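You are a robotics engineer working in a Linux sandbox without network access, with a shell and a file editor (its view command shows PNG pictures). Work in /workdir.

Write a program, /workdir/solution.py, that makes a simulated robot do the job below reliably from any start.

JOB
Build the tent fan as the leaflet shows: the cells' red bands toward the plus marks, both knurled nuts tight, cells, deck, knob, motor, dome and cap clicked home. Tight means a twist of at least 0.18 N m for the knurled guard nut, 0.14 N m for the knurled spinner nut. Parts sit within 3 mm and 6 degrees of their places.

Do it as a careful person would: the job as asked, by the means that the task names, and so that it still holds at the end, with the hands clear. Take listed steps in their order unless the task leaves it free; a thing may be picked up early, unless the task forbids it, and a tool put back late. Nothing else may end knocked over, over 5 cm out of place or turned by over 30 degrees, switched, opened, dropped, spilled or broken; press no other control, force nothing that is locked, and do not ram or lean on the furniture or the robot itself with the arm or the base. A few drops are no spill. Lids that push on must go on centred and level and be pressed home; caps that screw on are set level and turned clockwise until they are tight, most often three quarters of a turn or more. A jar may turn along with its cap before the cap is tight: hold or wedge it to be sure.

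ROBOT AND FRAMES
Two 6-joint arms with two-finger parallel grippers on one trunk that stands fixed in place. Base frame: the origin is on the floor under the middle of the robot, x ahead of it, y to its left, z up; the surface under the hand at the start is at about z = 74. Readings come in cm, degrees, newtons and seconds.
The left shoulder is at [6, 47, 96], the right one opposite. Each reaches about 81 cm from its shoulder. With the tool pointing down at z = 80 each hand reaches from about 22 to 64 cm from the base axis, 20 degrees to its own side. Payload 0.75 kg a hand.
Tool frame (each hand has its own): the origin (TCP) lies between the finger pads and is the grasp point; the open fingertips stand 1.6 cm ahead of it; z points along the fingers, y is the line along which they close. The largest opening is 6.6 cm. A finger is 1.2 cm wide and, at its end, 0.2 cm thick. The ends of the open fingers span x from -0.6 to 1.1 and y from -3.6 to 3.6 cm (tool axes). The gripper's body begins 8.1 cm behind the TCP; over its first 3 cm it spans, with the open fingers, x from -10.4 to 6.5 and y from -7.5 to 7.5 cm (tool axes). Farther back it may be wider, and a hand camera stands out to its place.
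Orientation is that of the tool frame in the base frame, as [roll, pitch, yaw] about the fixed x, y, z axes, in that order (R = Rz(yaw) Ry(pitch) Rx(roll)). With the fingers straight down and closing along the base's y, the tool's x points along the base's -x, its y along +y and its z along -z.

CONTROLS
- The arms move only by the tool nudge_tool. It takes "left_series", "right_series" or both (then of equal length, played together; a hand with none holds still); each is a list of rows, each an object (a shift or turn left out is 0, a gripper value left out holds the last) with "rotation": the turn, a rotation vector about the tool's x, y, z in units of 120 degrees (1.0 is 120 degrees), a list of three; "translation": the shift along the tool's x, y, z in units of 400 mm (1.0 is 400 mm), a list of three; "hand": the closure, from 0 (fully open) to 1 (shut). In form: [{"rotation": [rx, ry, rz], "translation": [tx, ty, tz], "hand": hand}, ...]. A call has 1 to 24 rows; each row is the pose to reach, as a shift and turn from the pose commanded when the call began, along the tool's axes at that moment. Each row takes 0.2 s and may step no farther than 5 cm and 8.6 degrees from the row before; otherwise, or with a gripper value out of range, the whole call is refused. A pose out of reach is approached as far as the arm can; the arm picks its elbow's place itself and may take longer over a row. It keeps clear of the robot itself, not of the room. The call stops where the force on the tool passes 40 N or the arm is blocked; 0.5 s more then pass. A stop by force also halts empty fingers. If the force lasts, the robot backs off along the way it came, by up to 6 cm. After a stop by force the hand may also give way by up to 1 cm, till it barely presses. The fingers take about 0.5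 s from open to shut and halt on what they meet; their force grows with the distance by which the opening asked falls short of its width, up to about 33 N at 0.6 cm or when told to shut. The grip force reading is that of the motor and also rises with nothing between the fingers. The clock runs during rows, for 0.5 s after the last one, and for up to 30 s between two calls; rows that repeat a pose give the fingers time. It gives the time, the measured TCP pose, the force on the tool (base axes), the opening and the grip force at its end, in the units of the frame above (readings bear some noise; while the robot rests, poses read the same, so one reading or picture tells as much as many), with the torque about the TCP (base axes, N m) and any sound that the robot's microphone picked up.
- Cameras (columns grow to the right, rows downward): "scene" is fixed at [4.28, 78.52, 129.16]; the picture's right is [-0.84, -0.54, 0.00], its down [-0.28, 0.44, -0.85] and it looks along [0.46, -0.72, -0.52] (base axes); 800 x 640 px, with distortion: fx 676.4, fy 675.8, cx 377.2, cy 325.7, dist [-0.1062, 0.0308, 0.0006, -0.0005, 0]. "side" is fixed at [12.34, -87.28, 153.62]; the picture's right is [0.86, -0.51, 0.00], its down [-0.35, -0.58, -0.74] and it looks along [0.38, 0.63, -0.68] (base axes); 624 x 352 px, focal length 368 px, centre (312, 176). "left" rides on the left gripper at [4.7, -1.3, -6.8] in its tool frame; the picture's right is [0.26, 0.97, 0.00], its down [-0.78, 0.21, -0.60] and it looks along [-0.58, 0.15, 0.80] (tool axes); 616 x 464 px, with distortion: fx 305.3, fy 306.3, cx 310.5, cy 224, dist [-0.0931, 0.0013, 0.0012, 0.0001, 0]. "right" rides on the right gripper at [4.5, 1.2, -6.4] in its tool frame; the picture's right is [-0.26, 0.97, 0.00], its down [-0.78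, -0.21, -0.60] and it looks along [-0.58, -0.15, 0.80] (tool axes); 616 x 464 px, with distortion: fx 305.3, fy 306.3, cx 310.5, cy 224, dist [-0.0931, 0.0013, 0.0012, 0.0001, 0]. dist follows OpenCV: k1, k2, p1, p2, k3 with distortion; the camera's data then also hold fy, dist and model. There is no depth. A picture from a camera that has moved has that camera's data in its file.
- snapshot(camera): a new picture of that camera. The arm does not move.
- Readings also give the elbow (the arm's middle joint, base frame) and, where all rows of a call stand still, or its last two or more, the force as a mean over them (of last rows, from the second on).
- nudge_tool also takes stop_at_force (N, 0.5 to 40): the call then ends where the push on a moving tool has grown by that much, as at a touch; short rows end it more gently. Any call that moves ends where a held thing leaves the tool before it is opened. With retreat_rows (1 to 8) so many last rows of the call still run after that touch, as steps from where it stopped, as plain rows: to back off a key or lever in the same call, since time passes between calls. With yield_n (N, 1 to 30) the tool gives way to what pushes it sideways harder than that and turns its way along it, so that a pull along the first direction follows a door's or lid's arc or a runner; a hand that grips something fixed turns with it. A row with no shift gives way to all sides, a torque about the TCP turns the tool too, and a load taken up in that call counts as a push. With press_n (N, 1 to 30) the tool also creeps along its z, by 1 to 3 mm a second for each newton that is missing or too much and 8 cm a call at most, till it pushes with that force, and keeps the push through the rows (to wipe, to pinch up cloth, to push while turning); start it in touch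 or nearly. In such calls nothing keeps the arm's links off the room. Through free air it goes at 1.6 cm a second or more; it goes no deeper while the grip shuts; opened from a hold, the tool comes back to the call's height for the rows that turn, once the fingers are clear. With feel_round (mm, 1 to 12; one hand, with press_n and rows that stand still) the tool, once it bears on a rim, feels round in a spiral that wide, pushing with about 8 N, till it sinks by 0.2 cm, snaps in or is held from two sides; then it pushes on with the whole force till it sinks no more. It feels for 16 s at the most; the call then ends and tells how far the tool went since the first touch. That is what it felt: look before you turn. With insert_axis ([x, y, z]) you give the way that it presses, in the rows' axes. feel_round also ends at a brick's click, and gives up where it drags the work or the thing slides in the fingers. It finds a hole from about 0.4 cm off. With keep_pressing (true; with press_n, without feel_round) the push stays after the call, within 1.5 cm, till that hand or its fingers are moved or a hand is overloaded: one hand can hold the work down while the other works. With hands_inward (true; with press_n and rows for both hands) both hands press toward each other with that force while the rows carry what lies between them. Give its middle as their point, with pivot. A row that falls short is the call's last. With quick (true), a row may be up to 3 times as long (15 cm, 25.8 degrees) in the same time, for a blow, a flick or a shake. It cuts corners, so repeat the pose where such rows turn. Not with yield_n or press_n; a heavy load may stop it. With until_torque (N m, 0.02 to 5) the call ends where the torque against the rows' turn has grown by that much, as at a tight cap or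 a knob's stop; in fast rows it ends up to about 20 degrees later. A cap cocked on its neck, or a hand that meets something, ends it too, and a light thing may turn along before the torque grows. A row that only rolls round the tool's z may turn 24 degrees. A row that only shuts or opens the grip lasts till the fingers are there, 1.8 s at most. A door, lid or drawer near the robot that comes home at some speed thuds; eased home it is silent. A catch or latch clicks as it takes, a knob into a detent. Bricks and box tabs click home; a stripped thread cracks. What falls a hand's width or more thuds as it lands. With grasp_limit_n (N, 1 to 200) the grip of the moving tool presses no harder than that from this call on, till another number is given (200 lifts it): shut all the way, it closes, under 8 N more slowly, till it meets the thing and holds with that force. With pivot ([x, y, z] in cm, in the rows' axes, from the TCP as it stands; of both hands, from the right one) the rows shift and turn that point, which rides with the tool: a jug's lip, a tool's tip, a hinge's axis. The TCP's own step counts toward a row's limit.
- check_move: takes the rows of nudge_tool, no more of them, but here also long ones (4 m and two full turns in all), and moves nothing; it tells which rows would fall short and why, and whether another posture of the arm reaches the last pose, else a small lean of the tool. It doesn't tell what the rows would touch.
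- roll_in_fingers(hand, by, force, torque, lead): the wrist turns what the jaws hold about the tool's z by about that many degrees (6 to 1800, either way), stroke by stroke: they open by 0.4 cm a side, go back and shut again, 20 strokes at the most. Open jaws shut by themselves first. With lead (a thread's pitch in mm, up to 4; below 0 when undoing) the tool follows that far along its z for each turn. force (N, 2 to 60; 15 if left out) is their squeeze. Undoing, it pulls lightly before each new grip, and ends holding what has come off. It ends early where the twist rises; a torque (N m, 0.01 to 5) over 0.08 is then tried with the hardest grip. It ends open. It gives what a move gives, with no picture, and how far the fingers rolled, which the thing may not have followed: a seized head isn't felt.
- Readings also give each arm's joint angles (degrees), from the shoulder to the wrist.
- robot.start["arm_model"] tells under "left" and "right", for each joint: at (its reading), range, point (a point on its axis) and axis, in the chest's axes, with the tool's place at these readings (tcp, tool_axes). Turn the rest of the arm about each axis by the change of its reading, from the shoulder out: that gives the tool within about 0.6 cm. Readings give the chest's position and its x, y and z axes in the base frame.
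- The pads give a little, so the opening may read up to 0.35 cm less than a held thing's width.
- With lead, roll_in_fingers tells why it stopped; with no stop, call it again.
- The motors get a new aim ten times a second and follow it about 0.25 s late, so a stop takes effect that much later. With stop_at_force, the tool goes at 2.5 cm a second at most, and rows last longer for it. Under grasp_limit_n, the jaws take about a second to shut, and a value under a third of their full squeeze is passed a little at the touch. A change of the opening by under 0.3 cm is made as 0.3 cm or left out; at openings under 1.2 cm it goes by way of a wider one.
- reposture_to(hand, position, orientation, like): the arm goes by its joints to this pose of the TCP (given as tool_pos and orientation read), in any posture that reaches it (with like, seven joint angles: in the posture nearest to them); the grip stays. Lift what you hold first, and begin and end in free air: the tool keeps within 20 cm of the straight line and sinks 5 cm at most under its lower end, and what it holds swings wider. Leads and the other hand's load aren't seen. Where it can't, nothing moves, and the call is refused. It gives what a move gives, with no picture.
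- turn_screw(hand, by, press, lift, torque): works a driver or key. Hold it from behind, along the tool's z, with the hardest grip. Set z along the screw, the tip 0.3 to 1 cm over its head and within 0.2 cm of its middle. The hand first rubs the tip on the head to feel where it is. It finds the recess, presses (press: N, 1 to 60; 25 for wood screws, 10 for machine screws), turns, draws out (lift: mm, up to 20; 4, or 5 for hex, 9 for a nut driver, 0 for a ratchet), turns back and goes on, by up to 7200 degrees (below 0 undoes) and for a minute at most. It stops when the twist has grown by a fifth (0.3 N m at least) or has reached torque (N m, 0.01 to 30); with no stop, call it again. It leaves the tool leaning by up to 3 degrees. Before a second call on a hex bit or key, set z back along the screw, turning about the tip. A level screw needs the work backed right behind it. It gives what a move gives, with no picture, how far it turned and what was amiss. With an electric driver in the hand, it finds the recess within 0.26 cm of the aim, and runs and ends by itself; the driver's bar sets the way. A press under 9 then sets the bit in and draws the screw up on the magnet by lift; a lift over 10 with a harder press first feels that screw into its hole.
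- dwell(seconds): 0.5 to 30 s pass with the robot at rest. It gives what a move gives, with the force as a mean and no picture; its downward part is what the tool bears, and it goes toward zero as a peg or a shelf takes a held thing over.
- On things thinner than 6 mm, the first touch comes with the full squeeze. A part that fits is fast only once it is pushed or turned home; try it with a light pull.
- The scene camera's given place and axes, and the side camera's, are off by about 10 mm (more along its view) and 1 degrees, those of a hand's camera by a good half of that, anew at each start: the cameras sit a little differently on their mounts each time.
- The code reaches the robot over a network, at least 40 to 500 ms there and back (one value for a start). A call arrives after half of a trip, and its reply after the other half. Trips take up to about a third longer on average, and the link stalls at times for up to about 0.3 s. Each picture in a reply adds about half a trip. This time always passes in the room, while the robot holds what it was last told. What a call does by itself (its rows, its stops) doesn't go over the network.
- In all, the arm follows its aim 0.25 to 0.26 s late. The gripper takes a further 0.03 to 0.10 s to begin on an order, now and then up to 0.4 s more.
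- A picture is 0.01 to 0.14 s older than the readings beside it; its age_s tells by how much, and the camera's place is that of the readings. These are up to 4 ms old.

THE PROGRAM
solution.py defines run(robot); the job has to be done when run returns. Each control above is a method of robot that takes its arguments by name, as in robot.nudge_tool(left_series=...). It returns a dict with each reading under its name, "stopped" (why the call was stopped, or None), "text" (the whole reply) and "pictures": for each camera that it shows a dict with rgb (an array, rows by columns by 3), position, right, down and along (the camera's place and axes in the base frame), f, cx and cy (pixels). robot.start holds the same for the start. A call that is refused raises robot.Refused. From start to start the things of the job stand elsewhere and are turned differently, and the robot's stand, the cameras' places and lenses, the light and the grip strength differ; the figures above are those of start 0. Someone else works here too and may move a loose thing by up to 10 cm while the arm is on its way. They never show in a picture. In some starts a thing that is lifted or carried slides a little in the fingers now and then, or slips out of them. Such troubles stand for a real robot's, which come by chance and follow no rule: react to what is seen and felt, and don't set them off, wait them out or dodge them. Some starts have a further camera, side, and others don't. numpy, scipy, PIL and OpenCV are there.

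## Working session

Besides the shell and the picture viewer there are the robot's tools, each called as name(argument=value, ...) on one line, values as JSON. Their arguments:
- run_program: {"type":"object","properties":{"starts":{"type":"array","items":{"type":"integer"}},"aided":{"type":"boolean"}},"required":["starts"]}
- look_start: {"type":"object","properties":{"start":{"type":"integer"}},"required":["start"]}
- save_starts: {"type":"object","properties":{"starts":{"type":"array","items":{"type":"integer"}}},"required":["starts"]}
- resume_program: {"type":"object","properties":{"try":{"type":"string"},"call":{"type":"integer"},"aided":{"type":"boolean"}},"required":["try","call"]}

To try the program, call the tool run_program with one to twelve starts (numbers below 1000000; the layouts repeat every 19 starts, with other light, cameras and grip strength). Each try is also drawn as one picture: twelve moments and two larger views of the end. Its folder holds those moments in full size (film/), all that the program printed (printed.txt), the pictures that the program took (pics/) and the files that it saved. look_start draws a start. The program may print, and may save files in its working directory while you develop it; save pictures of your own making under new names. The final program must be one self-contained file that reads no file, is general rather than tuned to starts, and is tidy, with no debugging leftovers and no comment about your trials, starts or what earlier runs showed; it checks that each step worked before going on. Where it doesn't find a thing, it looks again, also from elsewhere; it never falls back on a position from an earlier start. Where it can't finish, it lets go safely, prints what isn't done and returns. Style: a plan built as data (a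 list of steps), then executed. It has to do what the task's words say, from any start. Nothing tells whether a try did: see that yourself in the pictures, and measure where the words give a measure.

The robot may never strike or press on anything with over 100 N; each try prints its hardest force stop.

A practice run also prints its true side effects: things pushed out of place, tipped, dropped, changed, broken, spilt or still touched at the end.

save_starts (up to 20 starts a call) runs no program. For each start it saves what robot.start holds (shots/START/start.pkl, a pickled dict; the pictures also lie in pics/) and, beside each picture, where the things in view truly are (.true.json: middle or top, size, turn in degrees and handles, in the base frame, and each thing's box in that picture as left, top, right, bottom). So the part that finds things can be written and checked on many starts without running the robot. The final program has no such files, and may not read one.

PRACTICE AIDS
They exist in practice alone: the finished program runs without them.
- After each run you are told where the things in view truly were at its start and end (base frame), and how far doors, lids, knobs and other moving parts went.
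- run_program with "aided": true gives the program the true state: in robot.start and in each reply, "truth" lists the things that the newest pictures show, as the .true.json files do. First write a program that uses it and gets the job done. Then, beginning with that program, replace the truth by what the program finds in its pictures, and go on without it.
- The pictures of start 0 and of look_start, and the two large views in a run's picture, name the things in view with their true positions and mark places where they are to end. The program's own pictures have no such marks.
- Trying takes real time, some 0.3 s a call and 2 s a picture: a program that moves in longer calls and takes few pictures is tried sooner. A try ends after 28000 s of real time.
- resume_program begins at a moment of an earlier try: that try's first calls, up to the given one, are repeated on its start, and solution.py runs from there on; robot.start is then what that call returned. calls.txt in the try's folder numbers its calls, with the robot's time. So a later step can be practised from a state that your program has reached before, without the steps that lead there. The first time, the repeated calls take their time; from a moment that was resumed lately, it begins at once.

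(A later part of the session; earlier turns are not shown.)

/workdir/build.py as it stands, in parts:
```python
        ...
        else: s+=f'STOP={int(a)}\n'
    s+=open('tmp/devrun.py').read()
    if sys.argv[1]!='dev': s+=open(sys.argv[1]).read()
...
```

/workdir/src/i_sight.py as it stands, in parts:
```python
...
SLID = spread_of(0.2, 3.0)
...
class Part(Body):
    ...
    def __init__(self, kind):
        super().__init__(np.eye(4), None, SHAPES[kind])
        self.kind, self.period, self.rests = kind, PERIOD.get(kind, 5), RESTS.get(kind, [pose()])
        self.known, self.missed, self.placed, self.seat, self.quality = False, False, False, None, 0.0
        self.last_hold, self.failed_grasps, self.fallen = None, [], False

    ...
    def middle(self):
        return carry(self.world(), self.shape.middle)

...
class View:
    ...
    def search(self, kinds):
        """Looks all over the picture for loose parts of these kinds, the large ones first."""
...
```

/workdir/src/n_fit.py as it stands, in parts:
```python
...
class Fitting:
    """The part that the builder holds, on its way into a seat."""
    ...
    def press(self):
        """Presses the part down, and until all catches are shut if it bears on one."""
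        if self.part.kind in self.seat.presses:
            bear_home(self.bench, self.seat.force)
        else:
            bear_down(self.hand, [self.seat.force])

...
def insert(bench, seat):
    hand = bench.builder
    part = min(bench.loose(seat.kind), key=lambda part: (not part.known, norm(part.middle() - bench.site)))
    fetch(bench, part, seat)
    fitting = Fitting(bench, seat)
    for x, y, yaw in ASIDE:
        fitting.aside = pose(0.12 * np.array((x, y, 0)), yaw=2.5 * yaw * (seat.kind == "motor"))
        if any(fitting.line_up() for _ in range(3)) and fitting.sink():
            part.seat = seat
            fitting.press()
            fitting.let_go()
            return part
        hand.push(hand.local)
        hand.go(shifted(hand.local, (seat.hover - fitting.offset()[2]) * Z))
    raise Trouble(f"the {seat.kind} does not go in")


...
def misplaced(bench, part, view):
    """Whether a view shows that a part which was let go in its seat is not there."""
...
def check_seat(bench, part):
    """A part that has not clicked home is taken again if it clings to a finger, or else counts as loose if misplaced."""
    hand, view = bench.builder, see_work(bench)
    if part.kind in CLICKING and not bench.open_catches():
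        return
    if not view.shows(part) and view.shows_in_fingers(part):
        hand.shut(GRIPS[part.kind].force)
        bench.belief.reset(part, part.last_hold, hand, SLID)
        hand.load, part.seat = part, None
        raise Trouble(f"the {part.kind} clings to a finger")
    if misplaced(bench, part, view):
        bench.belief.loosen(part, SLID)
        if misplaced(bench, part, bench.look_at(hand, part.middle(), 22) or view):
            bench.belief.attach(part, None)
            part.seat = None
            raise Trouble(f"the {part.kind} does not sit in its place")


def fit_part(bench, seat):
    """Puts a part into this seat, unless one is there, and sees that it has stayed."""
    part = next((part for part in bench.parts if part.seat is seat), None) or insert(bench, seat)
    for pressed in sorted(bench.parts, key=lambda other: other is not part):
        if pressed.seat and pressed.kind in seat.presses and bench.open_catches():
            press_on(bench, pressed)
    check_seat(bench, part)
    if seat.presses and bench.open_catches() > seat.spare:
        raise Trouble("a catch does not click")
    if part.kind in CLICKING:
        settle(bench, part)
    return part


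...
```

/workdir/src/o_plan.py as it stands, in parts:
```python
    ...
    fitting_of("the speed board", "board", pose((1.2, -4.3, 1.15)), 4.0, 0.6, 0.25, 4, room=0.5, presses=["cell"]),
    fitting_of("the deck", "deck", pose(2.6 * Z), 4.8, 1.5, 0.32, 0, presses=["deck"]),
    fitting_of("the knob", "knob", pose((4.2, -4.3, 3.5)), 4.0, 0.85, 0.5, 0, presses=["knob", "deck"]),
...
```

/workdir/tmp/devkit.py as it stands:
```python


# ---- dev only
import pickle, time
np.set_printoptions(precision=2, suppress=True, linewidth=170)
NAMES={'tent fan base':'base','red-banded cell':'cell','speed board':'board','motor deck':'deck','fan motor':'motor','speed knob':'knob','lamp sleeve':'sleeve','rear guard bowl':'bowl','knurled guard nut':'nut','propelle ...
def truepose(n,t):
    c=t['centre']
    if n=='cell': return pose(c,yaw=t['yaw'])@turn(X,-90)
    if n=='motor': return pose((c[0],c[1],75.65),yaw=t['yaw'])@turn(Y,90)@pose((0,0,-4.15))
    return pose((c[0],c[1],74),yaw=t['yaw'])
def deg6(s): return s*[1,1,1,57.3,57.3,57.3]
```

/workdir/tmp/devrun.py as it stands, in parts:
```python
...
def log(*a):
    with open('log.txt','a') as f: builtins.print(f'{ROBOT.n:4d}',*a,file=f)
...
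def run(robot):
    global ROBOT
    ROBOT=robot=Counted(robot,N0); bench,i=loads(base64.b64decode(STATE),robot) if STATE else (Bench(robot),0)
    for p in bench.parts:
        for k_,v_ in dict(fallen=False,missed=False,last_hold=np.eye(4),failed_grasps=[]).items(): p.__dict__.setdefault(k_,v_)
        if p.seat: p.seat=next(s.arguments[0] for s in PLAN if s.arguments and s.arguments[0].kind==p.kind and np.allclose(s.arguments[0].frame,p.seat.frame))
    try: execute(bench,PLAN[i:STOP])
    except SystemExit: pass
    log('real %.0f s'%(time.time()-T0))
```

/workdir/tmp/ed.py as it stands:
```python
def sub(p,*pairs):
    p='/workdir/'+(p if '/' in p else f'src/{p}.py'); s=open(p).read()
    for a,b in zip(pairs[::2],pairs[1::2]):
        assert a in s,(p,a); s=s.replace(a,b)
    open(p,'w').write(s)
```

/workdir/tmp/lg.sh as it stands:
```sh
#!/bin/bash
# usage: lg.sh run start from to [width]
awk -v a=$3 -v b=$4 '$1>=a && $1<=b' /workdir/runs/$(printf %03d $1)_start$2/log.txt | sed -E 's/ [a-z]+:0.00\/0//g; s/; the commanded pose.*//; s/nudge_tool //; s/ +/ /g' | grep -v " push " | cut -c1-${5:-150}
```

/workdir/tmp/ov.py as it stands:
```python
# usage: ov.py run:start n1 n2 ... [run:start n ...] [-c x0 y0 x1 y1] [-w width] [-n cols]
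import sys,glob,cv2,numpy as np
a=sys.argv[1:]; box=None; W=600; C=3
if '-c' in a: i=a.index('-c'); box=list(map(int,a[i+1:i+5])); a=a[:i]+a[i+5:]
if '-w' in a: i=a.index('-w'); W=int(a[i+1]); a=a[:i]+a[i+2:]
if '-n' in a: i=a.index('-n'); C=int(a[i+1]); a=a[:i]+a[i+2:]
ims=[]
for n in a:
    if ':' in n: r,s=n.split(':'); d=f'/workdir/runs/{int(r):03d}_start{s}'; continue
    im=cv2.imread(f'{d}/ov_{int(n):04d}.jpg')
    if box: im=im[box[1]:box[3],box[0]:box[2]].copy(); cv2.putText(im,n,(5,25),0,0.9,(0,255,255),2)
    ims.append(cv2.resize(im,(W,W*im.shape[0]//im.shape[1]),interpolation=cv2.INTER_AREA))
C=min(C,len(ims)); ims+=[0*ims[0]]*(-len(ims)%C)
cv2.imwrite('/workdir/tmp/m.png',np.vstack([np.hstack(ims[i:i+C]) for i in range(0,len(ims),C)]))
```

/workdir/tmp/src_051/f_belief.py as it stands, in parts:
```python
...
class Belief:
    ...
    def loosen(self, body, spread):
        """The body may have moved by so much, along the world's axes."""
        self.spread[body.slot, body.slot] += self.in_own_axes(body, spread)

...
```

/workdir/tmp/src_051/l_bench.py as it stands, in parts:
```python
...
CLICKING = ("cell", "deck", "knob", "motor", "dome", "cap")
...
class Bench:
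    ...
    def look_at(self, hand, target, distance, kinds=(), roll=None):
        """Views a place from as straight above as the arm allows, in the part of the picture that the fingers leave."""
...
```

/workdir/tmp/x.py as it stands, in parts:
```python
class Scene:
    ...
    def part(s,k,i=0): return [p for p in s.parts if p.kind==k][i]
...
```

```bash
cd /workdir && cat > tmp/e103.py <<'EOF'
from ed import sub
sub('o_plan','4.8, 1.5, 0.32, 0, presses=["deck"]','4.8, 1.5, 0.2, 0, presses=["deck"]')
sub('n_fit','''            part.seat = seat
            fitting.press()''','''            part.seat, part.snaps_before = seat, snaps
            fitting.press()''',
'''    fitting = Fitting(bench, seat)
''','''    fitting, snaps = Fitting(bench, seat), bench.sounds["snap"]
''',
'''    """A part that has not clicked home is taken again if it clings to a finger, or else counts as loose if misplaced."""
''','''    """A part that has not clicked home is taken again if it clings to a finger, is misplaced, or should have clicked."""
''',
'''    if misplaced(bench, part, view):
        bench.belief.loosen(part, SLID)
        if misplaced(bench, part, bench.look_at(hand, part.middle(), 22) or view):
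''','''    silent = part.kind in CLICKING and bench.sounds["snap"] == part.snaps_before
    if silent or misplaced(bench, part, view):
        bench.belief.loosen(part, SLID)
        if misplaced(bench, part, bench.look_at(hand, part.middle(), 22) or view) or silent:
''',
'''    for pressed in sorted(bench.parts, key=lambda other: other is not part):
''','''    for pressed in (part, *bench.parts):
''')
sub('i_sight','''self.last_hold, self.failed_grasps, self.fallen = None, [], False''','''self.last_hold, self.failed_grasps, self.fallen, self.snaps_before = None, [], False, 0''')
sub('tmp/devrun.py','dict(fallen=False,','dict(snaps_before=0,fallen=False,')
EOF
(cd tmp && ../py e103.py); ls runs/054_start76/state*; ./py build.py dev 11 runs/054_start76/state_0329_9.bin; head -3 runs/054_start76/calls.txt
```

```text
runs/054_start76/state_0030_3.bin
runs/054_start76/state_0080_4.bin
runs/054_start76/state_0116_5.bin
runs/054_start76/state_0169_6.bin
runs/054_start76/state_0229_7.bin
runs/054_start76/state_0266_8.bin
runs/054_start76/state_0329_9.bin
1 1.2 s nudge_tool
2 1.3 s snapshot
3 2.6 s nudge_tool
```

resume_program(try="054_start76", call=329, aided=true)

```text
start 76: the program ran to its end; ended at 980 s after 244 calls; force stops 6, the hardest at 56 N; side effects: none; picture: runs/055_start76/film.png
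truly, at the start (base frame, cm): tent fan base middle [48.9, -5.3, 75.5], turned 173.0 degrees; speed board middle [31.8, -26.1, 75.6], turned 35.0 degrees; lamp sleeve middle [32.1, 27.2, 75.4], turned -17.0 degrees; rear guard bowl middle [67.5, 27.7, 75.9], turned -94.0 degrees; propeller middle [58.6, -38.3, 75.2], turned 93.0 degrees; red-banded cell middle [40.1, 45.9, 74.9], turned -164.0 degrees; red-banded cell middle [33.2, 14.8, 74.9], turned 26.0 degrees; red-banded cell middle [40.2, 8.1, 74.9], turned -46.0 degrees; red-banded cell middle [31.8, 4.8, 74.9], turned -137.0 degrees; motor deck middle [51.5, 10.5, 74.9], turned -90.0 degrees; speed knob middle [59.9, -15.3, 74.7], turned -37.0 degrees; fan motor middle [44.1, 29.3, 75.6], turned 135.0 degrees; knurled guard nut middle [51.0, -23.2, 74.6], turned 59.0 degrees; knurled spinner nut middle [45.9, -35.5, 74.8], turned 30.0 degrees; domed guard middle [48.1, -58.6, 76.1], turned 72.0 degrees; hub cap middle [42.9, -27.6, 74.7], turned 50.0 degrees
truly, at the end (base frame, cm): tent fan base middle [51.6, 25.2, 77.1], turned 156.0 degrees; speed board middle [34.4, 2.7, 75.6], turned 62.0 degrees; lamp sleeve middle [32.1, 27.2, 75.4], turned -17.0 degrees; rear guard bowl middle [67.9, 27.5, 75.9], turned -90.0 degrees; propeller middle [58.6, -38.3, 75.2], turned 93.0 degrees; red-banded cell middle [40.1, 45.9, 74.9], turned -164.0 degrees; red-banded cell middle [33.2, 14.8, 74.9], turned 26.0 degrees; red-banded cell middle [40.5, 7.8, 74.9], turned -46.0 degrees; red-banded cell middle [31.2, 6.4, 74.9], turned -136.0 degrees; motor deck middle [44.5, 11.7, 76.0], turned -99.0 degrees; speed knob middle [59.9, -15.3, 74.7], turned -37.0 degrees; fan motor middle [44.3, 29.5, 75.6], turned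 47.0 degrees; knurled guard nut middle [51.0, -23.2, 74.6], turned 59.0 degrees; knurled spinner nut middle [45.9, -35.5, 74.8], turned 30.0 degrees; domed guard middle [48.1, -58.6, 76.1], turned 72.0 degrees; hub cap middle [42.9, -27.6, 74.7], turned 50.0 degrees
fit the deck: found no base
recover: found no base
recover: found no base
recover: found no base
Not done: fit the deck; fit the knob
```

```bash
cd /workdir && ./py build.py dev
```

```text
(no output)
```

run_program(starts=[76,100,101,102,103,104,105,106,110,112,115,117], aided=true)

```text
start 76: the program ran to its end; ended at 1607 s after 1121 calls; force stops 0; side effects: none; picture: runs/056_start76/film.png
truly, at the start (base frame, cm): tent fan base middle [48.9, -5.3, 75.5], turned 173.0 degrees; speed board middle [31.8, -26.1, 75.6], turned 35.0 degrees; lamp sleeve middle [32.1, 27.2, 75.4], turned -17.0 degrees; rear guard bowl middle [67.5, 27.7, 75.9], turned -94.0 degrees; propeller middle [58.6, -38.3, 75.2], turned 93.0 degrees; red-banded cell middle [40.1, 45.9, 74.9], turned -164.0 degrees; red-banded cell middle [33.2, 14.8, 74.9], turned 26.0 degrees; red-banded cell middle [40.2, 8.1, 74.9], turned -46.0 degrees; red-banded cell middle [31.8, 4.8, 74.9], turned -137.0 degrees; motor deck middle [51.5, 10.5, 74.9], turned -90.0 degrees; speed knob middle [59.9, -15.3, 74.7], turned -37.0 degrees; fan motor middle [44.1, 29.3, 75.6], turned 135.0 degrees; knurled guard nut middle [51.0, -23.2, 74.6], turned 59.0 degrees; knurled spinner nut middle [45.9, -35.5, 74.8], turned 30.0 degrees; domed guard middle [48.1, -58.6, 76.1], turned 72.0 degrees; hub cap middle [42.9, -27.6, 74.7], turned 50.0 degrees
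truly, at the end (base frame, cm): tent fan base middle [51.9, 42.5, 75.5], turned 158.0 degrees; speed board middle [52.5, 46.9, 76.8], turned 158.0 degrees; lamp sleeve middle [52.0, 42.5, 78.8], turned 10.0 degrees; rear guard bowl middle [52.0, 42.4, 82.3], turned -24.0 degrees; propeller middle [51.9, 42.3, 83.5], turned 156.0 degrees; red-banded cell middle [55.1, 39.2, 75.5], turned 158.0 degrees; red-banded cell middle [47.3, 42.4, 75.6], turned 158.0 degrees; red-banded cell middle [52.5, 40.2, 75.5], turned 158.0 degrees; red-banded cell middle [49.9, 41.3, 75.5], turned 158.0 degrees; motor deck middle [51.9, 42.5, 77.5], turned 158.0 degrees; speed knob middle [49.7, 48.0, 78.2], turned 75.0 degrees; fan motor middle [51.9, 42.5, 81.5], turned 65.0 degrees; knurled guard nut middle [51.9, 42.5, 81.3], turned -155.0 degrees; knurled spinner nut middle [51.9, 42.5, 85.5], turned 37.0 degrees; domed guard middle [52.0, 42.4, 85.8], turned -151.0 degrees; hub cap middle [52.0, 42.4, 88.0], turned 162.0 degrees
The fan is built.

start 100: the program ran to its end; ended at 1640 s after 1141 calls; force stops 0; side effects: none; picture: runs/056_start100/film.png
truly, at the start (base frame, cm): tent fan base middle [56.2, -10.9, 75.5], turned -120.0 degrees; speed board middle [39.5, -10.9, 75.6], turned -84.0 degrees; lamp sleeve middle [33.0, 38.0, 75.4], turned 33.0 degrees; rear guard bowl middle [59.6, 35.2, 75.9], turned 167.0 degrees; propeller middle [55.2, -29.1, 75.2], turned -83.0 degrees; red-banded cell middle [59.9, 10.4, 74.9], turned 158.0 degrees; red-banded cell middle [34.9, 5.5, 74.9], turned -87.0 degrees; red-banded cell middle [42.1, 28.6, 74.9], turned 55.0 degrees; red-banded cell middle [39.0, -23.3, 74.9], turned -12.0 degrees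; motor deck middle [47.6, 11.4, 74.9], turned -100.0 degrees; speed knob middle [34.4, -24.4, 74.7], turned -172.0 degrees; fan motor middle [33.8, 26.1, 75.6], turned -97.0 degrees; knurled guard nut middle [41.8, -49.1, 74.6], turned -55.0 degrees; knurled spinner nut middle [45.1, -25.9, 74.8], turned 4.0 degrees; domed guard middle [59.3, -53.8, 76.1], turned -138.0 degrees; hub cap middle [33.1, -33.1, 74.7], turned 27.0 degrees
truly, at the end (base frame, cm): tent fan base middle [41.2, -62.1, 75.5], turned 154.0 degrees; speed board middle [42.1, -57.8, 76.8], turned 155.0 degrees; lamp sleeve middle [41.3, -62.2, 78.8], turned -102.0 degrees; rear guard bowl middle [41.3, -62.1, 82.3], turned 8.0 degrees; propeller middle [41.3, -62.2, 83.5], turned -131.0 degrees; red-banded cell middle [41.7, -64.4, 75.5], turned 155.0 degrees; red-banded cell middle [36.6, -61.9, 75.5], turned 154.0 degrees; red-banded cell middle [39.1, -63.2, 75.5], turned 154.0 degrees; red-banded cell middle [44.2, -65.6, 75.5], turned 154.0 degrees; motor deck middle [41.2, -62.1, 77.5], turned 154.0 degrees; speed knob middle [39.4, -56.5, 78.2], turned 142.0 degrees; fan motor middle [41.2, -62.1, 81.5], turned 62.0 degrees; knurled guard nut middle [41.2, -62.1, 81.3], turned -169.0 degrees; knurled spinner nut middle [41.2, -62.1, 85.5], turned -51.0 degrees; domed guard middle [41.3, -62.1, 85.8], turned -149.0 degrees; hub cap middle [41.3, -62.1, 88.0], turned -29.0 degrees
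The fan is built.

start 101: the program ran to its end; ended at 1514 s after 1137 calls; force stops 0; side effects: none; picture: runs/056_start101/film.png
truly, at the start (base frame, cm): tent fan base middle [50.8, -4.3, 75.5], turned -176.0 degrees; speed board middle [35.4, -20.1, 75.6], turned -80.0 degrees; lamp sleeve middle [35.4, 47.8, 75.4], turned 108.0 degrees; rear guard bowl middle [55.8, 40.3, 75.9], turned -147.0 degrees; propeller middle [50.4, -19.5, 75.2], turned 179.0 degrees; red-banded cell middle [40.4, 5.3, 74.9], turned 176.0 degrees; red-banded cell middle [36.8, 35.3, 74.9], turned -18.0 degrees; red-banded cell middle [39.1, -3.7, 74.9], turned -30.0 degrees; red-banded cell middle [35.0, 11.5, 74.9], turned -153.0 degrees; motor deck middle [52.2, 16.7, 74.9], turned 150.0 degrees; speed knob middle [37.0, -36.5, 74.7], turned -23.0 degrees; fan motor middle [36.7, 24.7, 75.6], turned 142.0 degrees; knurled guard nut middle [26.6, -45.4, 74.6], turned -90.0 degrees; knurled spinner nut middle [48.9, -29.8, 74.8], turned -158.0 degrees; domed guard middle [60.8, -48.9, 76.1], turned 50.0 degrees; hub cap middle [36.7, -45.2, 74.7], turned 107.0 degrees
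truly, at the end (base frame, cm): tent fan base middle [41.7, -57.0, 75.5], turned 64.0 degrees; speed board middle [46.0, -57.9, 76.8], turned 62.0 degrees; lamp sleeve middle [41.7, -57.0, 78.8], turned -44.0 degrees; rear guard bowl middle [41.7, -57.0, 82.3], turned 62.0 degrees; propeller middle [41.6, -57.1, 83.5], turned 145.0 degrees; red-banded cell middle [41.8, -52.4, 75.5], turned 64.0 degrees; red-banded cell middle [40.6, -54.9, 75.5], turned 64.0 degrees; red-banded cell middle [38.1, -59.9, 75.5], turned 64.0 degrees; motor deck middle [41.7, -57.0, 77.5], turned 64.0 degrees; speed knob middle [47.4, -55.2, 78.2], turned -117.0 degrees; knurled guard nut middle [41.7, -57.0, 81.3], turned -131.0 degrees; knurled spinner nut middle [41.7, -57.0, 85.5], turned 168.0 degrees; domed guard middle [41.7, -57.0, 85.8], turned 26.0 degrees; hub cap middle [41.7, -57.0, 88.0], turned -3.0 degrees
The fan is built.

start 102: the program ran to its end; ended at 1660 s after 1198 calls; force stops 0; side effects: none; picture: runs/056_start102/film.png
truly, at the start (base frame, cm): tent fan base middle [48.2, -15.1, 75.5], turned 165.0 degrees; speed board middle [33.3, -21.2, 75.6], turned 151.0 degrees; lamp sleeve middle [43.6, 20.5, 75.4], turned 103.0 degrees; rear guard bowl middle [59.6, 38.3, 75.9], turned 154.0 degrees; propeller middle [57.0, -34.7, 75.2], turned 67.0 degrees; red-banded cell middle [35.5, 12.0, 74.9], turned -87.0 degrees; red-banded cell middle [33.9, 33.5, 74.9], turned 44.0 degrees; red-banded cell middle [34.2, 24.3, 74.9], turned 34.0 degrees; red-banded cell middle [34.8, 3.9, 74.9], turned -59.0 degrees; motor deck middle [50.9, 3.6, 74.9], turned -88.0 degrees; speed knob middle [63.5, -10.3, 74.7], turned -47.0 degrees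; fan motor middle [43.0, 35.5, 75.6], turned 157.0 degrees; knurled guard nut middle [62.5, -16.0, 74.6], turned 178.0 degrees; knurled spinner nut middle [43.3, -28.3, 74.8], turned -28.0 degrees; domed guard middle [62.9, -57.6, 76.1], turned -118.0 degrees; hub cap middle [33.7, -51.5, 74.7], turned -35.0 degrees
truly, at the end (base frame, cm): tent fan base middle [42.8, -62.9, 75.5], turned 78.0 degrees; speed board middle [47.3, -62.6, 76.8], turned 78.0 degrees; lamp sleeve middle [42.9, -62.9, 78.8], turned 15.0 degrees; rear guard bowl middle [42.8, -62.9, 82.3], turned -3.0 degrees; propeller middle [42.9, -62.7, 83.5], turned 1.0 degrees; red-banded cell middle [41.9, -58.4, 75.5], turned 78.0 degrees; red-banded cell middle [41.3, -61.1, 75.5], turned 78.0 degrees; red-banded cell middle [40.7, -63.8, 75.5], turned 78.0 degrees; red-banded cell middle [40.1, -66.6, 75.5], turned 78.0 degrees; motor deck middle [42.8, -62.9, 77.5], turned 77.0 degrees; speed knob middle [47.9, -59.7, 78.2], turned 123.0 degrees; fan motor middle [42.8, -62.9, 81.5], turned 75.0 degrees; knurled guard nut middle [42.8, -62.9, 81.3], turned 98.0 degrees; knurled spinner nut middle [42.8, -62.9, 85.5], turned -77.0 degrees; domed guard middle [42.8, -62.9, 85.8], turned -80.0 degrees; hub cap middle [42.8, -62.9, 88.0], turned -164.0 degrees
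fit the sleeve: the sleeve is not where it was
The fan is built.

start 103: the program ran to its end; ended at 1622 s after 1158 calls; force stops 0; side effects: none; picture: runs/056_start103/film.png
truly, at the start (base frame, cm): tent fan base middle [48.5, 0.5, 75.5], turned -174.0 degrees; speed board middle [31.5, 2.6, 75.6], turned 114.0 degrees; lamp sleeve middle [34.2, 35.3, 75.4], turned 64.0 degrees; rear guard bowl middle [53.2, 44.7, 75.9], turned -95.0 degrees; propeller middle [47.9, -16.6, 75.2], turned -177.0 degrees; red-banded cell middle [46.8, 27.3, 74.9], turned 11.0 degrees; red-banded cell middle [40.8, 13.4, 74.9], turned 43.0 degrees; red-banded cell middle [35.3, -7.3, 74.9], turned -31.0 degrees; red-banded cell middle [29.1, 24.8, 74.9], turned -3.0 degrees; motor deck middle [60.5, 20.0, 74.9], turned 157.0 degrees; speed knob middle [30.7, 12.4, 74.7], turned 41.0 degrees; fan motor middle [36.3, 20.8, 75.6], turned -1.0 degrees; knurled guard nut middle [35.1, -17.8, 74.6], turned -50.0 degrees; knurled spinner nut middle [61.4, -11.8, 74.8], turned 124.0 degrees; domed guard middle [61.2, -38.2, 76.1], turned 156.0 degrees; hub cap middle [46.1, -29.4, 74.7], turned 127.0 degrees
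truly, at the end (base frame, cm): tent fan base middle [47.9, 52.4, 75.5], turned -159.0 degrees; speed board middle [45.2, 56.0, 76.8], turned -159.0 degrees; lamp sleeve middle [47.8, 52.5, 78.8], turned 85.0 degrees; rear guard bowl middle [47.9, 52.5, 82.3], turned -89.0 degrees; propeller middle [47.7, 52.5, 83.5], turned 66.0 degrees; red-banded cell middle [52.5, 52.1, 75.5], turned -159.0 degrees; red-banded cell middle [49.9, 51.1, 75.5], turned -159.0 degrees; red-banded cell middle [47.2, 50.1, 75.5], turned -158.0 degrees; red-banded cell middle [44.6, 49.1, 75.5], turned -159.0 degrees; motor deck middle [47.9, 52.4, 77.5], turned -159.0 degrees; speed knob middle [42.4, 54.9, 78.2], turned 116.0 degrees; fan motor middle [47.9, 52.4, 81.5], turned 110.0 degrees; knurled guard nut middle [47.9, 52.4, 81.3], turned 18.0 degrees; knurled spinner nut middle [47.9, 52.4, 85.5], turned -166.0 degrees; domed guard middle [47.9, 52.5, 85.8], turned -82.0 degrees; hub cap middle [47.9, 52.5, 88.0], turned -141.0 degrees
fit the cap: the left arm was stopped: stopped in row 20 (left hand): the held thing left the tool; the commanded pose is now the measured one
The fan is built.

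start 104: the program ran to its end; ended at 1614 s after 1172 calls; force stops 0; side effects: none; picture: runs/056_start104/film.png
truly, at the start (base frame, cm): tent fan base middle [53.9, -0.3, 75.5], turned -167.0 degrees; speed board middle [37.0, 30.9, 75.6], turned 124.0 degrees; lamp sleeve middle [32.5, 40.8, 75.4], turned -96.0 degrees; rear guard bowl middle [52.5, 40.1, 75.9], turned -162.0 degrees; propeller middle [55.0, -17.5, 75.2], turned 97.0 degrees; red-banded cell middle [31.6, -4.9, 74.9], turned 159.0 degrees; red-banded cell middle [38.2, 13.8, 74.9], turned -87.0 degrees; red-banded cell middle [36.1, 5.8, 74.9], turned 78.0 degrees; red-banded cell middle [39.9, -14.6, 74.9], turned 6.0 degrees; motor deck middle [53.2, 16.9, 74.9], turned -93.0 degrees; speed knob middle [31.8, -31.0, 74.7], turned -155.0 degrees; fan motor middle [67.9, 13.5, 75.6], turned 28.0 degrees; knurled guard nut middle [39.4, -26.2, 74.6], turned 50.0 degrees; knurled spinner nut middle [52.8, -31.5, 74.8], turned -74.0 degrees; domed guard middle [59.3, -49.3, 76.1], turned 122.0 degrees; hub cap middle [43.2, -48.9, 74.7], turned -4.0 degrees
truly, at the end (base frame, cm): tent fan base middle [41.8, -58.3, 75.5], turned 19.0 degrees; speed board middle [44.4, -62.0, 76.8], turned 20.0 degrees; lamp sleeve middle [41.9, -58.3, 78.8], turned 127.0 degrees; rear guard bowl middle [41.8, -58.3, 82.3], turned 108.0 degrees; propeller middle [41.8, -58.1, 83.5], turned 24.0 degrees; red-banded cell middle [45.2, -55.2, 75.5], turned 19.0 degrees; red-banded cell middle [42.5, -56.1, 75.6], turned 19.0 degrees; red-banded cell middle [39.9, -57.0, 75.5], turned 19.0 degrees; red-banded cell middle [37.2, -57.9, 75.5], turned 19.0 degrees; motor deck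 middle [41.8, -58.3, 77.5], turned 19.0 degrees; speed knob middle [47.2, -61.0, 78.2], turned 62.0 degrees; fan motor middle [41.8, -58.3, 81.5], turned 18.0 degrees; knurled guard nut middle [41.8, -58.3, 81.3], turned -6.0 degrees; knurled spinner nut middle [41.8, -58.3, 85.5], turned -111.0 degrees; domed guard middle [41.8, -58.3, 85.8], turned 103.0 degrees; hub cap middle [41.8, -58.3, 88.0], turned -32.0 degrees
The fan is built.

start 105: the program ran to its end; ended at 1827 s after 1240 calls; force stops 0; side effects: none; picture: runs/056_start105/film.png
truly, at the start (base frame, cm): tent fan base middle [61.1, -8.3, 75.5], turned -159.0 degrees; speed board middle [63.0, -22.9, 75.6], turned 77.0 degrees; lamp sleeve middle [35.9, 17.9, 75.4], turned -100.0 degrees; rear guard bowl middle [69.4, 32.6, 75.9], turned 87.0 degrees; propeller middle [46.8, -35.1, 75.2], turned -73.0 degrees; red-banded cell middle [56.7, 14.9, 74.9], turned -15.0 degrees; red-banded cell middle [39.6, 35.9, 74.9], turned 95.0 degrees; red-banded cell middle [64.0, 10.2, 74.9], turned 6.0 degrees; red-banded cell middle [35.1, -12.9, 74.9], turned -116.0 degrees; motor deck middle [41.0, 3.7, 74.9], turned 27.0 degrees; speed knob middle [36.3, -23.0, 74.7], turned -10.0 degrees; fan motor middle [33.9, 43.4, 75.6], turned -120.0 degrees; knurled guard nut middle [46.2, -16.4, 74.6], turned -14.0 degrees; knurled spinner nut middle [62.4, -47.4, 74.8], turned -34.0 degrees; domed guard middle [44.9, -58.2, 76.1], turned 109.0 degrees; hub cap middle [33.4, -41.9, 74.7], turned 17.0 degrees
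truly, at the end (base frame, cm): tent fan base middle [52.3, 43.6, 75.5], turned -79.0 degrees; speed board middle [48.4, 41.5, 76.8], turned -77.0 degrees; lamp sleeve middle [52.4, 43.6, 78.8], turned -60.0 degrees; rear guard bowl middle [52.3, 43.6, 82.3], turned -9.0 degrees; propeller middle [52.4, 43.8, 83.5], turned -9.0 degrees; red-banded cell middle [55.0, 39.9, 75.5], turned -79.0 degrees; red-banded cell middle [53.4, 48.1, 75.5], turned -79.0 degrees; red-banded cell middle [53.9, 45.3, 75.5], turned -79.0 degrees; red-banded cell middle [54.5, 42.6, 75.5], turned -79.0 degrees; motor deck middle [52.3, 43.6, 77.5], turned -79.0 degrees; speed knob middle [49.1, 38.6, 78.2], turned 89.0 degrees; fan motor middle [52.3, 43.6, 81.5], turned -80.0 degrees; knurled guard nut middle [52.3, 43.6, 81.3], turned 109.0 degrees; knurled spinner nut middle [52.3, 43.6, 85.5], turned 129.0 degrees; domed guard middle [52.3, 43.6, 85.8], turned -127.0 degrees; hub cap middle [52.3, 43.6, 88.0], turned 121.0 degrees
bring the base there: the base is not where it was
The fan is built.

start 106: the program ran to its end; ended at 1550 s after 1192 calls; force stops 0; side effects: none; picture: runs/056_start106/film.png
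truly, at the start (base frame, cm): tent fan base middle [52.1, 4.3, 75.5], turned 2.0 degrees; speed board middle [37.7, 3.7, 75.6], turned -25.0 degrees; lamp sleeve middle [30.4, 32.9, 75.4], turned 61.0 degrees; rear guard bowl middle [45.0, 44.2, 75.9], turned -5.0 degrees; propeller middle [41.1, -12.7, 75.2], turned -4.0 degrees; red-banded cell middle [32.1, 12.4, 74.9], turned 100.0 degrees; red-banded cell middle [30.6, 47.4, 74.9], turned -168.0 degrees; red-banded cell middle [34.5, 19.2, 74.9], turned -97.0 degrees; red-banded cell middle [37.7, -23.7, 74.9], turned -67.0 degrees; motor deck middle [46.9, 21.0, 74.9], turned -89.0 degrees; speed knob middle [27.8, -10.7, 74.7], turned 107.0 degrees; fan motor middle [59.2, 34.2, 75.6], turned 92.0 degrees; knurled guard nut middle [27.0, -1.7, 74.6], turned 7.0 degrees; knurled spinner nut middle [38.9, -33.1, 74.8], turned 22.0 degrees; domed guard middle [56.4, -35.3, 76.1], turned -86.0 degrees; hub cap middle [26.9, -33.4, 74.7], turned 19.0 degrees
truly, at the end (base frame, cm): tent fan base middle [46.7, 39.1, 75.5], turned 63.0 degrees; speed board middle [51.1, 38.3, 76.8], turned 63.0 degrees; lamp sleeve middle [46.6, 39.1, 78.8], turned 75.0 degrees; rear guard bowl middle [46.7, 39.1, 82.3], turned -7.0 degrees; propeller middle [46.5, 39.2, 83.5], turned 64.0 degrees; red-banded cell middle [44.3, 38.7, 75.5], turned 64.0 degrees; red-banded cell middle [43.1, 36.2, 75.5], turned 64.0 degrees; red-banded cell middle [46.8, 43.8, 75.6], turned 63.0 degrees; red-banded cell middle [45.6, 41.3, 75.5], turned 63.0 degrees; motor deck middle [46.7, 39.1, 77.5], turned 63.0 degrees; speed knob middle [52.5, 41.0, 78.2], turned 86.0 degrees; fan motor middle [46.7, 39.1, 81.5], turned -116.0 degrees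; knurled guard nut middle [46.7, 39.1, 81.3], turned 48.0 degrees; knurled spinner nut middle [46.7, 39.1, 85.5], turned 98.0 degrees; domed guard middle [46.7, 39.1, 85.8], turned 10.0 degrees; hub cap middle [46.7, 39.1, 88.0], turned 88.0 degrees
fit the speed board: the fingers missed the board
fit the guard bowl: the bowl is not in the fingers as it was
The fan is built.

start 110: the program ran to its end; ended at 1875 s after 1134 calls; force stops 0; side effects: none; picture: runs/056_start110/film.png
truly, at the start (base frame, cm): tent fan base middle [42.5, -4.9, 75.5], turned -92.0 degrees; speed board middle [28.9, -13.2, 75.6], turned -25.0 degrees; lamp sleeve middle [41.2, 35.7, 75.4], turned -152.0 degrees; rear guard bowl middle [58.2, 39.7, 75.9], turned -73.0 degrees; propeller middle [48.5, -21.2, 75.2], turned -14.0 degrees; red-banded cell middle [39.6, 20.7, 74.9], turned -73.0 degrees; red-banded cell middle [56.1, 2.6, 74.9], turned -140.0 degrees; red-banded cell middle [45.8, 5.7, 74.9], turned -71.0 degrees; red-banded cell middle [29.2, 30.6, 74.9], turned 117.0 degrees; motor deck middle [52.4, 17.2, 74.9], turned -169.0 degrees; speed knob middle [31.3, -29.7, 74.7], turned 70.0 degrees; fan motor middle [37.8, 46.9, 75.6], turned 143.0 degrees; knurled guard nut middle [28.4, -22.9, 74.6], turned 172.0 degrees; knurled spinner nut middle [36.4, -49.0, 74.8], turned -78.0 degrees; domed guard middle [55.9, -41.4, 76.1], turned -96.0 degrees; hub cap middle [27.7, -41.9, 74.7], turned -119.0 degrees
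truly, at the end (base frame, cm): tent fan base middle [43.3, 49.8, 75.5], turned -69.0 degrees; speed board middle [39.8, 47.2, 76.8], turned -68.0 degrees; lamp sleeve middle [43.4, 49.8, 78.8], turned -136.0 degrees; rear guard bowl middle [43.4, 49.9, 82.3], turned -70.0 degrees; propeller middle [43.2, 49.9, 83.5], turned 72.0 degrees; red-banded cell middle [45.6, 49.2, 75.5], turned -70.0 degrees; red-banded cell middle [44.6, 51.8, 75.6], turned -70.0 degrees; red-banded cell middle [43.6, 54.4, 75.5], turned -69.0 degrees; motor deck middle [43.3, 49.8, 77.5], turned -69.0 degrees; speed knob middle [40.9, 44.4, 78.2], turned 159.0 degrees; fan motor middle [43.3, 49.8, 81.5], turned 19.0 degrees; knurled guard nut middle [43.3, 49.8, 81.3], turned -139.0 degrees; knurled spinner nut middle [43.3, 49.8, 85.5], turned 39.0 degrees; domed guard middle [43.4, 49.9, 85.8], turned 20.0 degrees; hub cap middle [43.4, 49.9, 88.0], turned -21.0 degrees
The fan is built.

start 112: the program ran to its end; ended at 1874 s after 1160 calls; force stops 0; side effects: none; picture: runs/056_start112/film.png
truly, at the start (base frame, cm): tent fan base middle [46.0, -15.9, 75.5], turned -94.0 degrees; speed board middle [29.7, -21.0, 75.6], turned -173.0 degrees; lamp sleeve middle [39.3, 4.2, 75.4], turned 102.0 degrees; rear guard bowl middle [58.1, 21.3, 75.9], turned -175.0 degrees; propeller middle [52.3, -37.5, 75.2], turned -157.0 degrees; red-banded cell middle [28.9, 8.2, 74.9], turned -18.0 degrees; red-banded cell middle [30.7, -6.1, 74.9], turned 70.0 degrees; red-banded cell middle [34.3, 16.0, 74.9], turned 124.0 degrees; red-banded cell middle [32.0, 34.0, 74.9], turned 85.0 degrees; motor deck middle [53.0, 2.8, 74.9], turned 115.0 degrees;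 speed knob middle [37.6, -6.1, 74.7], turned 175.0 degrees; fan motor middle [50.0, 39.7, 75.6], turned -36.0 degrees; knurled guard nut middle [38.3, -35.3, 74.6], turned 93.0 degrees; knurled spinner nut middle [27.6, -37.5, 74.8], turned 4.0 degrees; domed guard middle [63.8, -60.1, 76.1], turned -118.0 degrees; hub cap middle [48.5, -50.7, 74.7], turned 105.0 degrees
truly, at the end (base frame, cm): tent fan base middle [37.8, -65.4, 75.5], turned 163.0 degrees; speed board middle [38.0, -61.0, 76.8], turned 165.0 degrees; lamp sleeve middle [37.9, -65.5, 78.8], turned -2.0 degrees; rear guard bowl middle [37.9, -65.4, 82.3], turned 91.0 degrees; propeller middle [37.8, -65.6, 83.5], turned 163.0 degrees; red-banded cell middle [33.3, -66.0, 75.5], turned 163.0 degrees; red-banded cell middle [41.3, -68.5, 75.5], turned 163.0 degrees; red-banded cell middle [38.6, -67.6, 75.5], turned 164.0 degrees; red-banded cell middle [36.0, -66.8, 75.5], turned 164.0 degrees; motor deck middle [37.8, -65.4, 77.5], turned 163.0 degrees; speed knob middle [35.1, -60.2, 78.2], turned 84.0 degrees; fan motor middle [37.8, -65.4, 81.5], turned -18.0 degrees; knurled guard nut middle [37.8, -65.4, 81.3], turned 39.0 degrees; knurled spinner nut middle [37.8, -65.4, 85.5], turned -51.0 degrees; domed guard middle [37.9, -65.4, 85.8], turned -145.0 degrees; hub cap middle [37.9, -65.4, 88.0], turned 99.0 degrees
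The fan is built.

start 115: the program ran to its end; ended at 1592 s after 1140 calls; force stops 0; side effects: none; picture: runs/056_start115/film.png
truly, at the start (base frame, cm): tent fan base middle [53.0, -16.1, 75.5], turned 84.0 degrees; speed board middle [40.2, -9.1, 75.6], turned 90.0 degrees; lamp sleeve middle [41.5, 15.6, 75.4], turned 112.0 degrees; rear guard bowl middle [63.9, 32.6, 75.9], turned 29.0 degrees; propeller middle [55.1, -32.7, 75.2], turned -173.0 degrees; red-banded cell middle [33.6, 20.0, 74.9], turned -21.0 degrees; red-banded cell middle [37.9, -23.0, 74.9], turned 139.0 degrees; red-banded cell middle [63.6, -3.9, 74.9], turned 26.0 degrees; red-banded cell middle [54.8, 15.2, 74.9], turned 175.0 degrees; motor deck middle [50.8, 0.3, 74.9], turned -177.0 degrees; speed knob middle [42.2, -42.1, 74.7], turned 145.0 degrees; fan motor middle [36.4, 6.8, 75.6], turned 6.0 degrees; knurled guard nut middle [31.0, -39.1, 74.6], turned -141.0 degrees; knurled spinner nut middle [36.3, -56.5, 74.8], turned -81.0 degrees; domed guard middle [60.4, -57.2, 76.1], turned -56.0 degrees; hub cap middle [32.6, -49.1, 74.7], turned 170.0 degrees
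truly, at the end (base frame, cm): tent fan base middle [44.4, -68.0, 75.5], turned 41.0 degrees; speed board middle [48.1, -70.4, 76.8], turned 41.0 degrees; lamp sleeve middle [44.4, -68.0, 78.8], turned 0.0 degrees; rear guard bowl middle [44.4, -68.0, 82.3], turned 95.0 degrees; propeller middle [44.2, -68.0, 83.5], turned 115.0 degrees; red-banded cell middle [44.2, -65.6, 75.5], turned 40.0 degrees; red-banded cell middle [39.9, -69.3, 75.5], turned 41.0 degrees; red-banded cell middle [46.3, -63.8, 75.6], turned 40.0 degrees; red-banded cell middle [42.1, -67.4, 75.5], turned 41.0 degrees; motor deck middle [44.4, -68.0, 77.5], turned 40.0 degrees; speed knob middle [50.4, -68.4, 78.2], turned 49.0 degrees; fan motor middle [44.4, -68.0, 81.5], turned 40.0 degrees; knurled guard nut middle [44.4, -68.0, 81.3], turned 175.0 degrees; knurled spinner nut middle [44.4, -68.0, 85.5], turned -169.0 degrees; domed guard middle [44.4, -68.0, 85.8], turned -60.0 degrees; hub cap middle [44.4, -68.0, 88.0], turned 139.0 degrees
fit the deck: the deck is not where it was
The fan is built.

start 117: the program ran to its end; ended at 1721 s after 1164 calls; force stops 0; side effects: none; picture: runs/056_start117/film.png
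truly, at the start (base frame, cm): tent fan base middle [53.6, 2.8, 75.5], turned 50.0 degrees; speed board middle [37.1, 15.2, 75.6], turned 115.0 degrees; lamp sleeve middle [42.9, 40.5, 75.4], turned -114.0 degrees; rear guard bowl middle [57.1, 44.2, 75.9], turned 93.0 degrees; propeller middle [52.3, -16.3, 75.2], turned -1.0 degrees; red-banded cell middle [37.4, 25.0, 74.9], turned 36.0 degrees; red-banded cell middle [32.2, 45.4, 74.9], turned -30.0 degrees; red-banded cell middle [38.9, 0.0, 74.9], turned -92.0 degrees; red-banded cell middle [30.9, 33.6, 74.9], turned 163.0 degrees; motor deck middle [52.1, 22.0, 74.9], turned -107.0 degrees; speed knob middle [29.1, -23.3, 74.7], turned 96.0 degrees; fan motor middle [38.6, 56.5, 75.6], turned -135.0 degrees; knurled guard nut middle [37.1, -10.4, 74.6], turned 103.0 degrees; knurled spinner nut middle [38.7, -42.6, 74.8], turned 155.0 degrees; domed guard middle [53.4, -41.5, 76.1], turned -127.0 degrees; hub cap middle [35.9, -34.0, 74.7], turned -9.0 degrees
truly, at the end (base frame, cm): tent fan base middle [52.1, 51.2, 75.5], turned 81.0 degrees; speed board middle [56.5, 51.8, 76.8], turned 80.0 degrees; lamp sleeve middle [52.1, 51.2, 78.8], turned -106.0 degrees; rear guard bowl middle [52.2, 51.2, 82.3], turned 116.0 degrees; propeller middle [51.9, 51.3, 83.5], turned 80.0 degrees; red-banded cell middle [50.0, 50.1, 75.5], turned 81.0 degrees; red-banded cell middle [49.6, 47.4, 75.5], turned 81.0 degrees; red-banded cell middle [50.4, 52.9, 75.5], turned 81.0 degrees; red-banded cell middle [50.9, 55.7, 75.5], turned 81.0 degrees; motor deck middle [52.1, 51.2, 77.5], turned 81.0 degrees; speed knob middle [57.1, 54.7, 78.2], turned 111.0 degrees; fan motor middle [52.1, 51.2, 81.5], turned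 -11.0 degrees; knurled guard nut middle [52.1, 51.2, 81.3], turned 168.0 degrees; knurled spinner nut middle [52.1, 51.2, 85.5], turned -100.0 degrees; domed guard middle [52.2, 51.2, 85.8], turned -10.0 degrees; hub cap middle [52.2, 51.2, 88.0], turned 88.0 degrees
The fan is built.
```

```bash
cd /workdir; ls runs | tail -3; grep -n TROUBLE runs/056_start*/log.txt | cut -c1-150; for t in "106 missed" "106 not.in.the" "103 left.the"; do set -- $t; n=$(grep TROUBLE runs/056_start$1/log.txt | grep -E "$2" | head -1 | awk '{print $1}'); echo "--- $1 $n"; tmp/lg.sh 56 $1 $((n-16)) $((n+14)) 140 | sed -E 's/fin:[0-9.]+\/[0-9]+ //; s/ cell:[0-9.\/]+//g'; done
```

```text
056_start115
056_start117
056_start76
runs/056_start102/log.txt:331: 554 TROUBLE fit the sleeve the sleeve is not where it was
runs/056_start103/log.txt:662:1112 TROUBLE fit the cap the left arm was stopped: stopped in row 20 (left hand): the held thing left the tool; the comm
runs/056_start105/log.txt:50:  89 TROUBLE bring the base there the base is not where it was
runs/056_start106/log.txt:168: 279 TROUBLE fit the speed board the fingers missed the board
runs/056_start106/log.txt:352: 576 TROUBLE fit the guard bowl the bowl is not in the fingers as it was
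runs/056_start115/log.txt:224: 372 TROUBLE fit the deck the deck is not where it was
--- 106 279
 266 see l base:0.88/263 motor!1.3
 266 settle cell [0. 0.04 0.1 ] tilt 0.2
 266 ===== 8 fit the speed board 602 s
 266 find board
 269 see l base:0.86/20 boar:0.88/142 cell!1.9
 269 pick board left at [38.72 4.26 75.57] tilt 0 q [52. 51. 67. 3. 65. 29.]
 272 see l 
 274 see l 
 276 see l 
 278 land short -0.38 F 1.7
 279 shut 25 w 2.5
 279 TROUBLE fit the speed board the fingers missed the board
 279 recover 
 283 find base
 286 see l base:0.88/350 bowl!1.4 motor!1.3
 286 find board
 288 see l boar:0.87/105 motor!1.3
 288 pick board left at [38.82 4.41 75.57] tilt 0 q [ 52. 50. 70. 3. 63. -150.]
 292 see l 
--- 106 576
 562 see l deck:0.86/209 moto:0.78/215 slee:0.93/193 knob:0.74/35 
 562 ===== 13 fit the guard bowl 1052 s
 562 find bowl
 564 see l deck:0.90/112 base:0.88/36 bowl:0.92/540 moto:0.82/77 slee:0.95/104 knob:0.83/28 board!1.3 bowl!1.3
 564 pick bowl left at [39.76 58.01 75.89] tilt 0 q [ -6. 21. 122. 3. 40. -1.]
 567 see l deck:0.94/155 base:0.84/67 moto:0.76/41 slee:0.95/101 board!1.3 bowl!1.3
 569 see l deck:0.95/106 base:0.82/48 slee:0.94/20 board!1.3 bowl!1.3
 571 see l deck:0.94/82 base:0.80/37 board!1.3 bowl!1.3
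 573 land short -0.05 F 2.7
 574 shut 200 w 0.22
 576 see l bowl*:0.24/326 deck:0.95/113 base:0.81/52 slee:0.78/36 board!1.3 bowl!2.2
 576 TROUBLE fit the guard bowl the bowl is not in the fingers as it was
 576 recover 
 578 see l bowl*:0.89/367 deck:0.95/118 base:0.80/53 moto:0.32/9 slee:0.89/42 board!1.3 bowl!1.3
 579 put bowl at [36. 22. 74.] w 0.22
 582 see l bowl*:0.89/366 
 584 land short 0.20 F 1.9
 589 find base
--- 103 1112
1099 see l cap:0.94/52 
1099 pick cap left at [36. 1.94 74.7 ] tilt 0 q [57. 52. 65. -1. 63. -0.]
1102 see l 
1104 see l 
1106 see l 
1108 land short 0.11 F 2.7
1109 shut 25 w 4.03
1111 see l cap*:0.89/139 
1112 ## stopped in row 20 (left hand): the held thing left the tool
1112 TROUBLE fit the cap the left arm was stopped: stopped in row 20 (left hand): the held thing left the tool
1112 recover 
1116 find base
1119 see l dome:0.77/333 bowl:0.82/204 board!1.7
1119 find cap
1121 see l dome:0.88/11 bowl:0.91/14 cap:0.94/49 board!1.7
1121 pick cap left at [42.58 29.17 74.82] tilt 1 q [ 26. 30. 108. -1. 40. 4.]
1124 see l 
1126 see l 
```

```bash
cd /workdir && ./py tmp/ov.py 56:106 276 576 578 571 -w 600 -n 2; awk '($1>=275 && $1<=282)||($1>=572 && $1<=578)' runs/056_start106/detail.txt | cut -c1-150; cat > tmp/tw.py <<'EOF'
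import glob,re,sys,numpy as np
for r in sys.argv[1:]:
  for f in sorted(glob.glob(f'runs/{int(r):03d}*/log.txt')):
    out=''
    for l in open(f):
        if '=====' in l and 'tighten' in l: out+=' | '; n=0
        if ' roll 300' in l: n+=1
        m=re.search(r'roll (2|4) q6 (\S+) T (\S+)',l)
        if m and m[1]=='2': 
            b=(b if prev=='2' else [])+[float(m[3])]
            if len(b)==3: out+=f' [{n}] b{np.mean(b):.2f}:'
        if m and m[1]=='4': out+=' %d'%round(100*(float(m[3])-np.mean(b)))
        prev=m[1] if m else None
    print(f[5:17],out)
EOF
./py tmp/tw.py 53 56
```

```text
275 389.3 l tips [37.82  4.73 75.4 ] q [52.12 49.94 67.38  2.75 65.52 29.84] F [0.5, -1.2, 1.5] T [0.14, 0.09, -0.03] w 2.62
277 390.5 l tips [37.78  4.59 74.55] q [52.11 51.   67.06  3.09 64.84 29.96] F [-4.6, 6.3, 2.6] T [0.14, 0.05, 0.03] w 2.62
278 392.0 l tips [37.71  4.97 74.01] q [52.12 50.94 68.35  2.57 63.67 29.23] F [1.2, -2.5, 1.7] T [0.13, 0.09, 0.01] w 2.54
279 393.2 l tips [37.72  4.97 74.  ] q [52.11 50.96 68.33  2.57 63.68 29.22] F [3.7, -4.0, 6.1] T [0.11, 0.18, 0.01] w 2.5
280 394.2 l tips [37.71  4.97 73.99] q [52.13 50.9  68.47  2.52 63.51 29.27] F [4.4, -5.6, 2.0] T [0.17, 0.08, 0.01] w 2.5
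281 395.3 l tips [37.8   5.04 74.  ] q [51.98 50.86 68.53  2.6  63.45 28.98] F [4.8, -5.2, 1.3] T [0.06, 0.08, -0.05] w 3.1
282 396.7 l tips [37.7   5.2  78.58] q [52.02 45.64 69.09  2.53 67.74 29.03] F [0.6, -0.5, -4.0] T [-0.17, -0.11, 0.0] w 3.1
572 751.0 l tips [40.06 50.59 76.56] q [ -5.88  20.61 122.08   2.64  40.08   0.  ] F [1.2, 0.5, 2.9] T [-0.07, 0.15, 0.02] w 1.44
573 751.8 l tips [39.99 50.5  76.25] q [ -6.12  21.11 122.13   3.62  39.74  -0.6 ] F [0.6, 1.0, 2.7] T [0.01, 0.14, -0.01] w 1.44
574 752.9 l tips [40.03 50.5  76.24] q [ -6.16  21.13 122.11   3.75  39.64  -1.05] F [1.1, 0.0, 3.2] T [0.05, 0.15, -0.06] w 0.22
575 754.1 l tips [39.97 50.42 78.58] q [ -6.24  17.51 121.62   4.16  43.96  -1.34] F [0.8, -0.5, -4.9] T [0.03, -0.16, -0.04] w 0.31
577 755.8 l tips [40.05 50.36 78.59] q [ -6.2   17.42 121.71   4.33  43.65  -1.34] F [-1.4, 0.1, -0.6] T [-0.08, -0.12, 0.02] w 0.22
053_start50/  |  [8] b-0.02: 24 48 |  [8] b-0.01: 17 22 30
053_start52/  |  [8] b0.01: 45 |  [8] b-0.00: 22 28
053_start59/  |  [8] b-0.01: 41 |  [8] b0.00: 14 16 13 24 27
053_start61/  |  [8] b-0.01: 43 |  [8] b0.00: 27
053_start73/  |  [8] b0.02: 21 18 30 37 |  [8] b0.01: 10 15 11 1 19 25 28
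053_start75/  |  [8] b0.01: 45 |  [8] b0.02: 9 2 20 25
053_start76/ 
053_start78/  |  [8] b-0.02: 35 |  [8] b0.00: 19 18 24 27
053_start82/  |  [8] b0.03: 39 |  [8] b0.02: 12 21 25
053_start85/  |  [8] b-0.05: 47 |  [8] b-0.03: 26
053_start88/  |  [8] b0.03: 29 41 |  [8] b0.01: 13 27
053_start89/  |  [8] b-0.01: 43 |  [8] b0.01: 17 23 20 25
056_start100  |  [8] b-0.02: 42 |  [8] b-0.01: 17 27
056_start101  |  [8] b0.01: 21 27 38 |  [8] b-0.01: 23 18 27
056_start102  |  [8] b-0.03: 39 |  [8] b-0.00: 34
056_start103  |  [8] b0.05: 42 |  [8] b-0.00: 17 25
056_start104  |  [8] b0.02: 33 |  [8] b0.01: 17 19 21 21 22 30
056_start105  |  [8] b-0.01: 38 |  [8] b-0.02: 19 25
056_start106  |  [8] b-0.00: 45 |  [8] b0.00: 2 10 22 28
056_start110  |  [8] b0.04: 32 44 |  [8] b0.01: 8 1 20 20 35
056_start112  |  [8] b0.05: 38 |  [8] b0.04: 17 21 22 41
056_start115  |  [8] b0.00: 37 |  [8] b0.01: -6 3 27
056_start117  |  [8] b0.05: 33 |  [8] b0.01: 11 16 29
056_start76/  |  [8] b0.00: 47 |  [8] b0.04: 10 27
```

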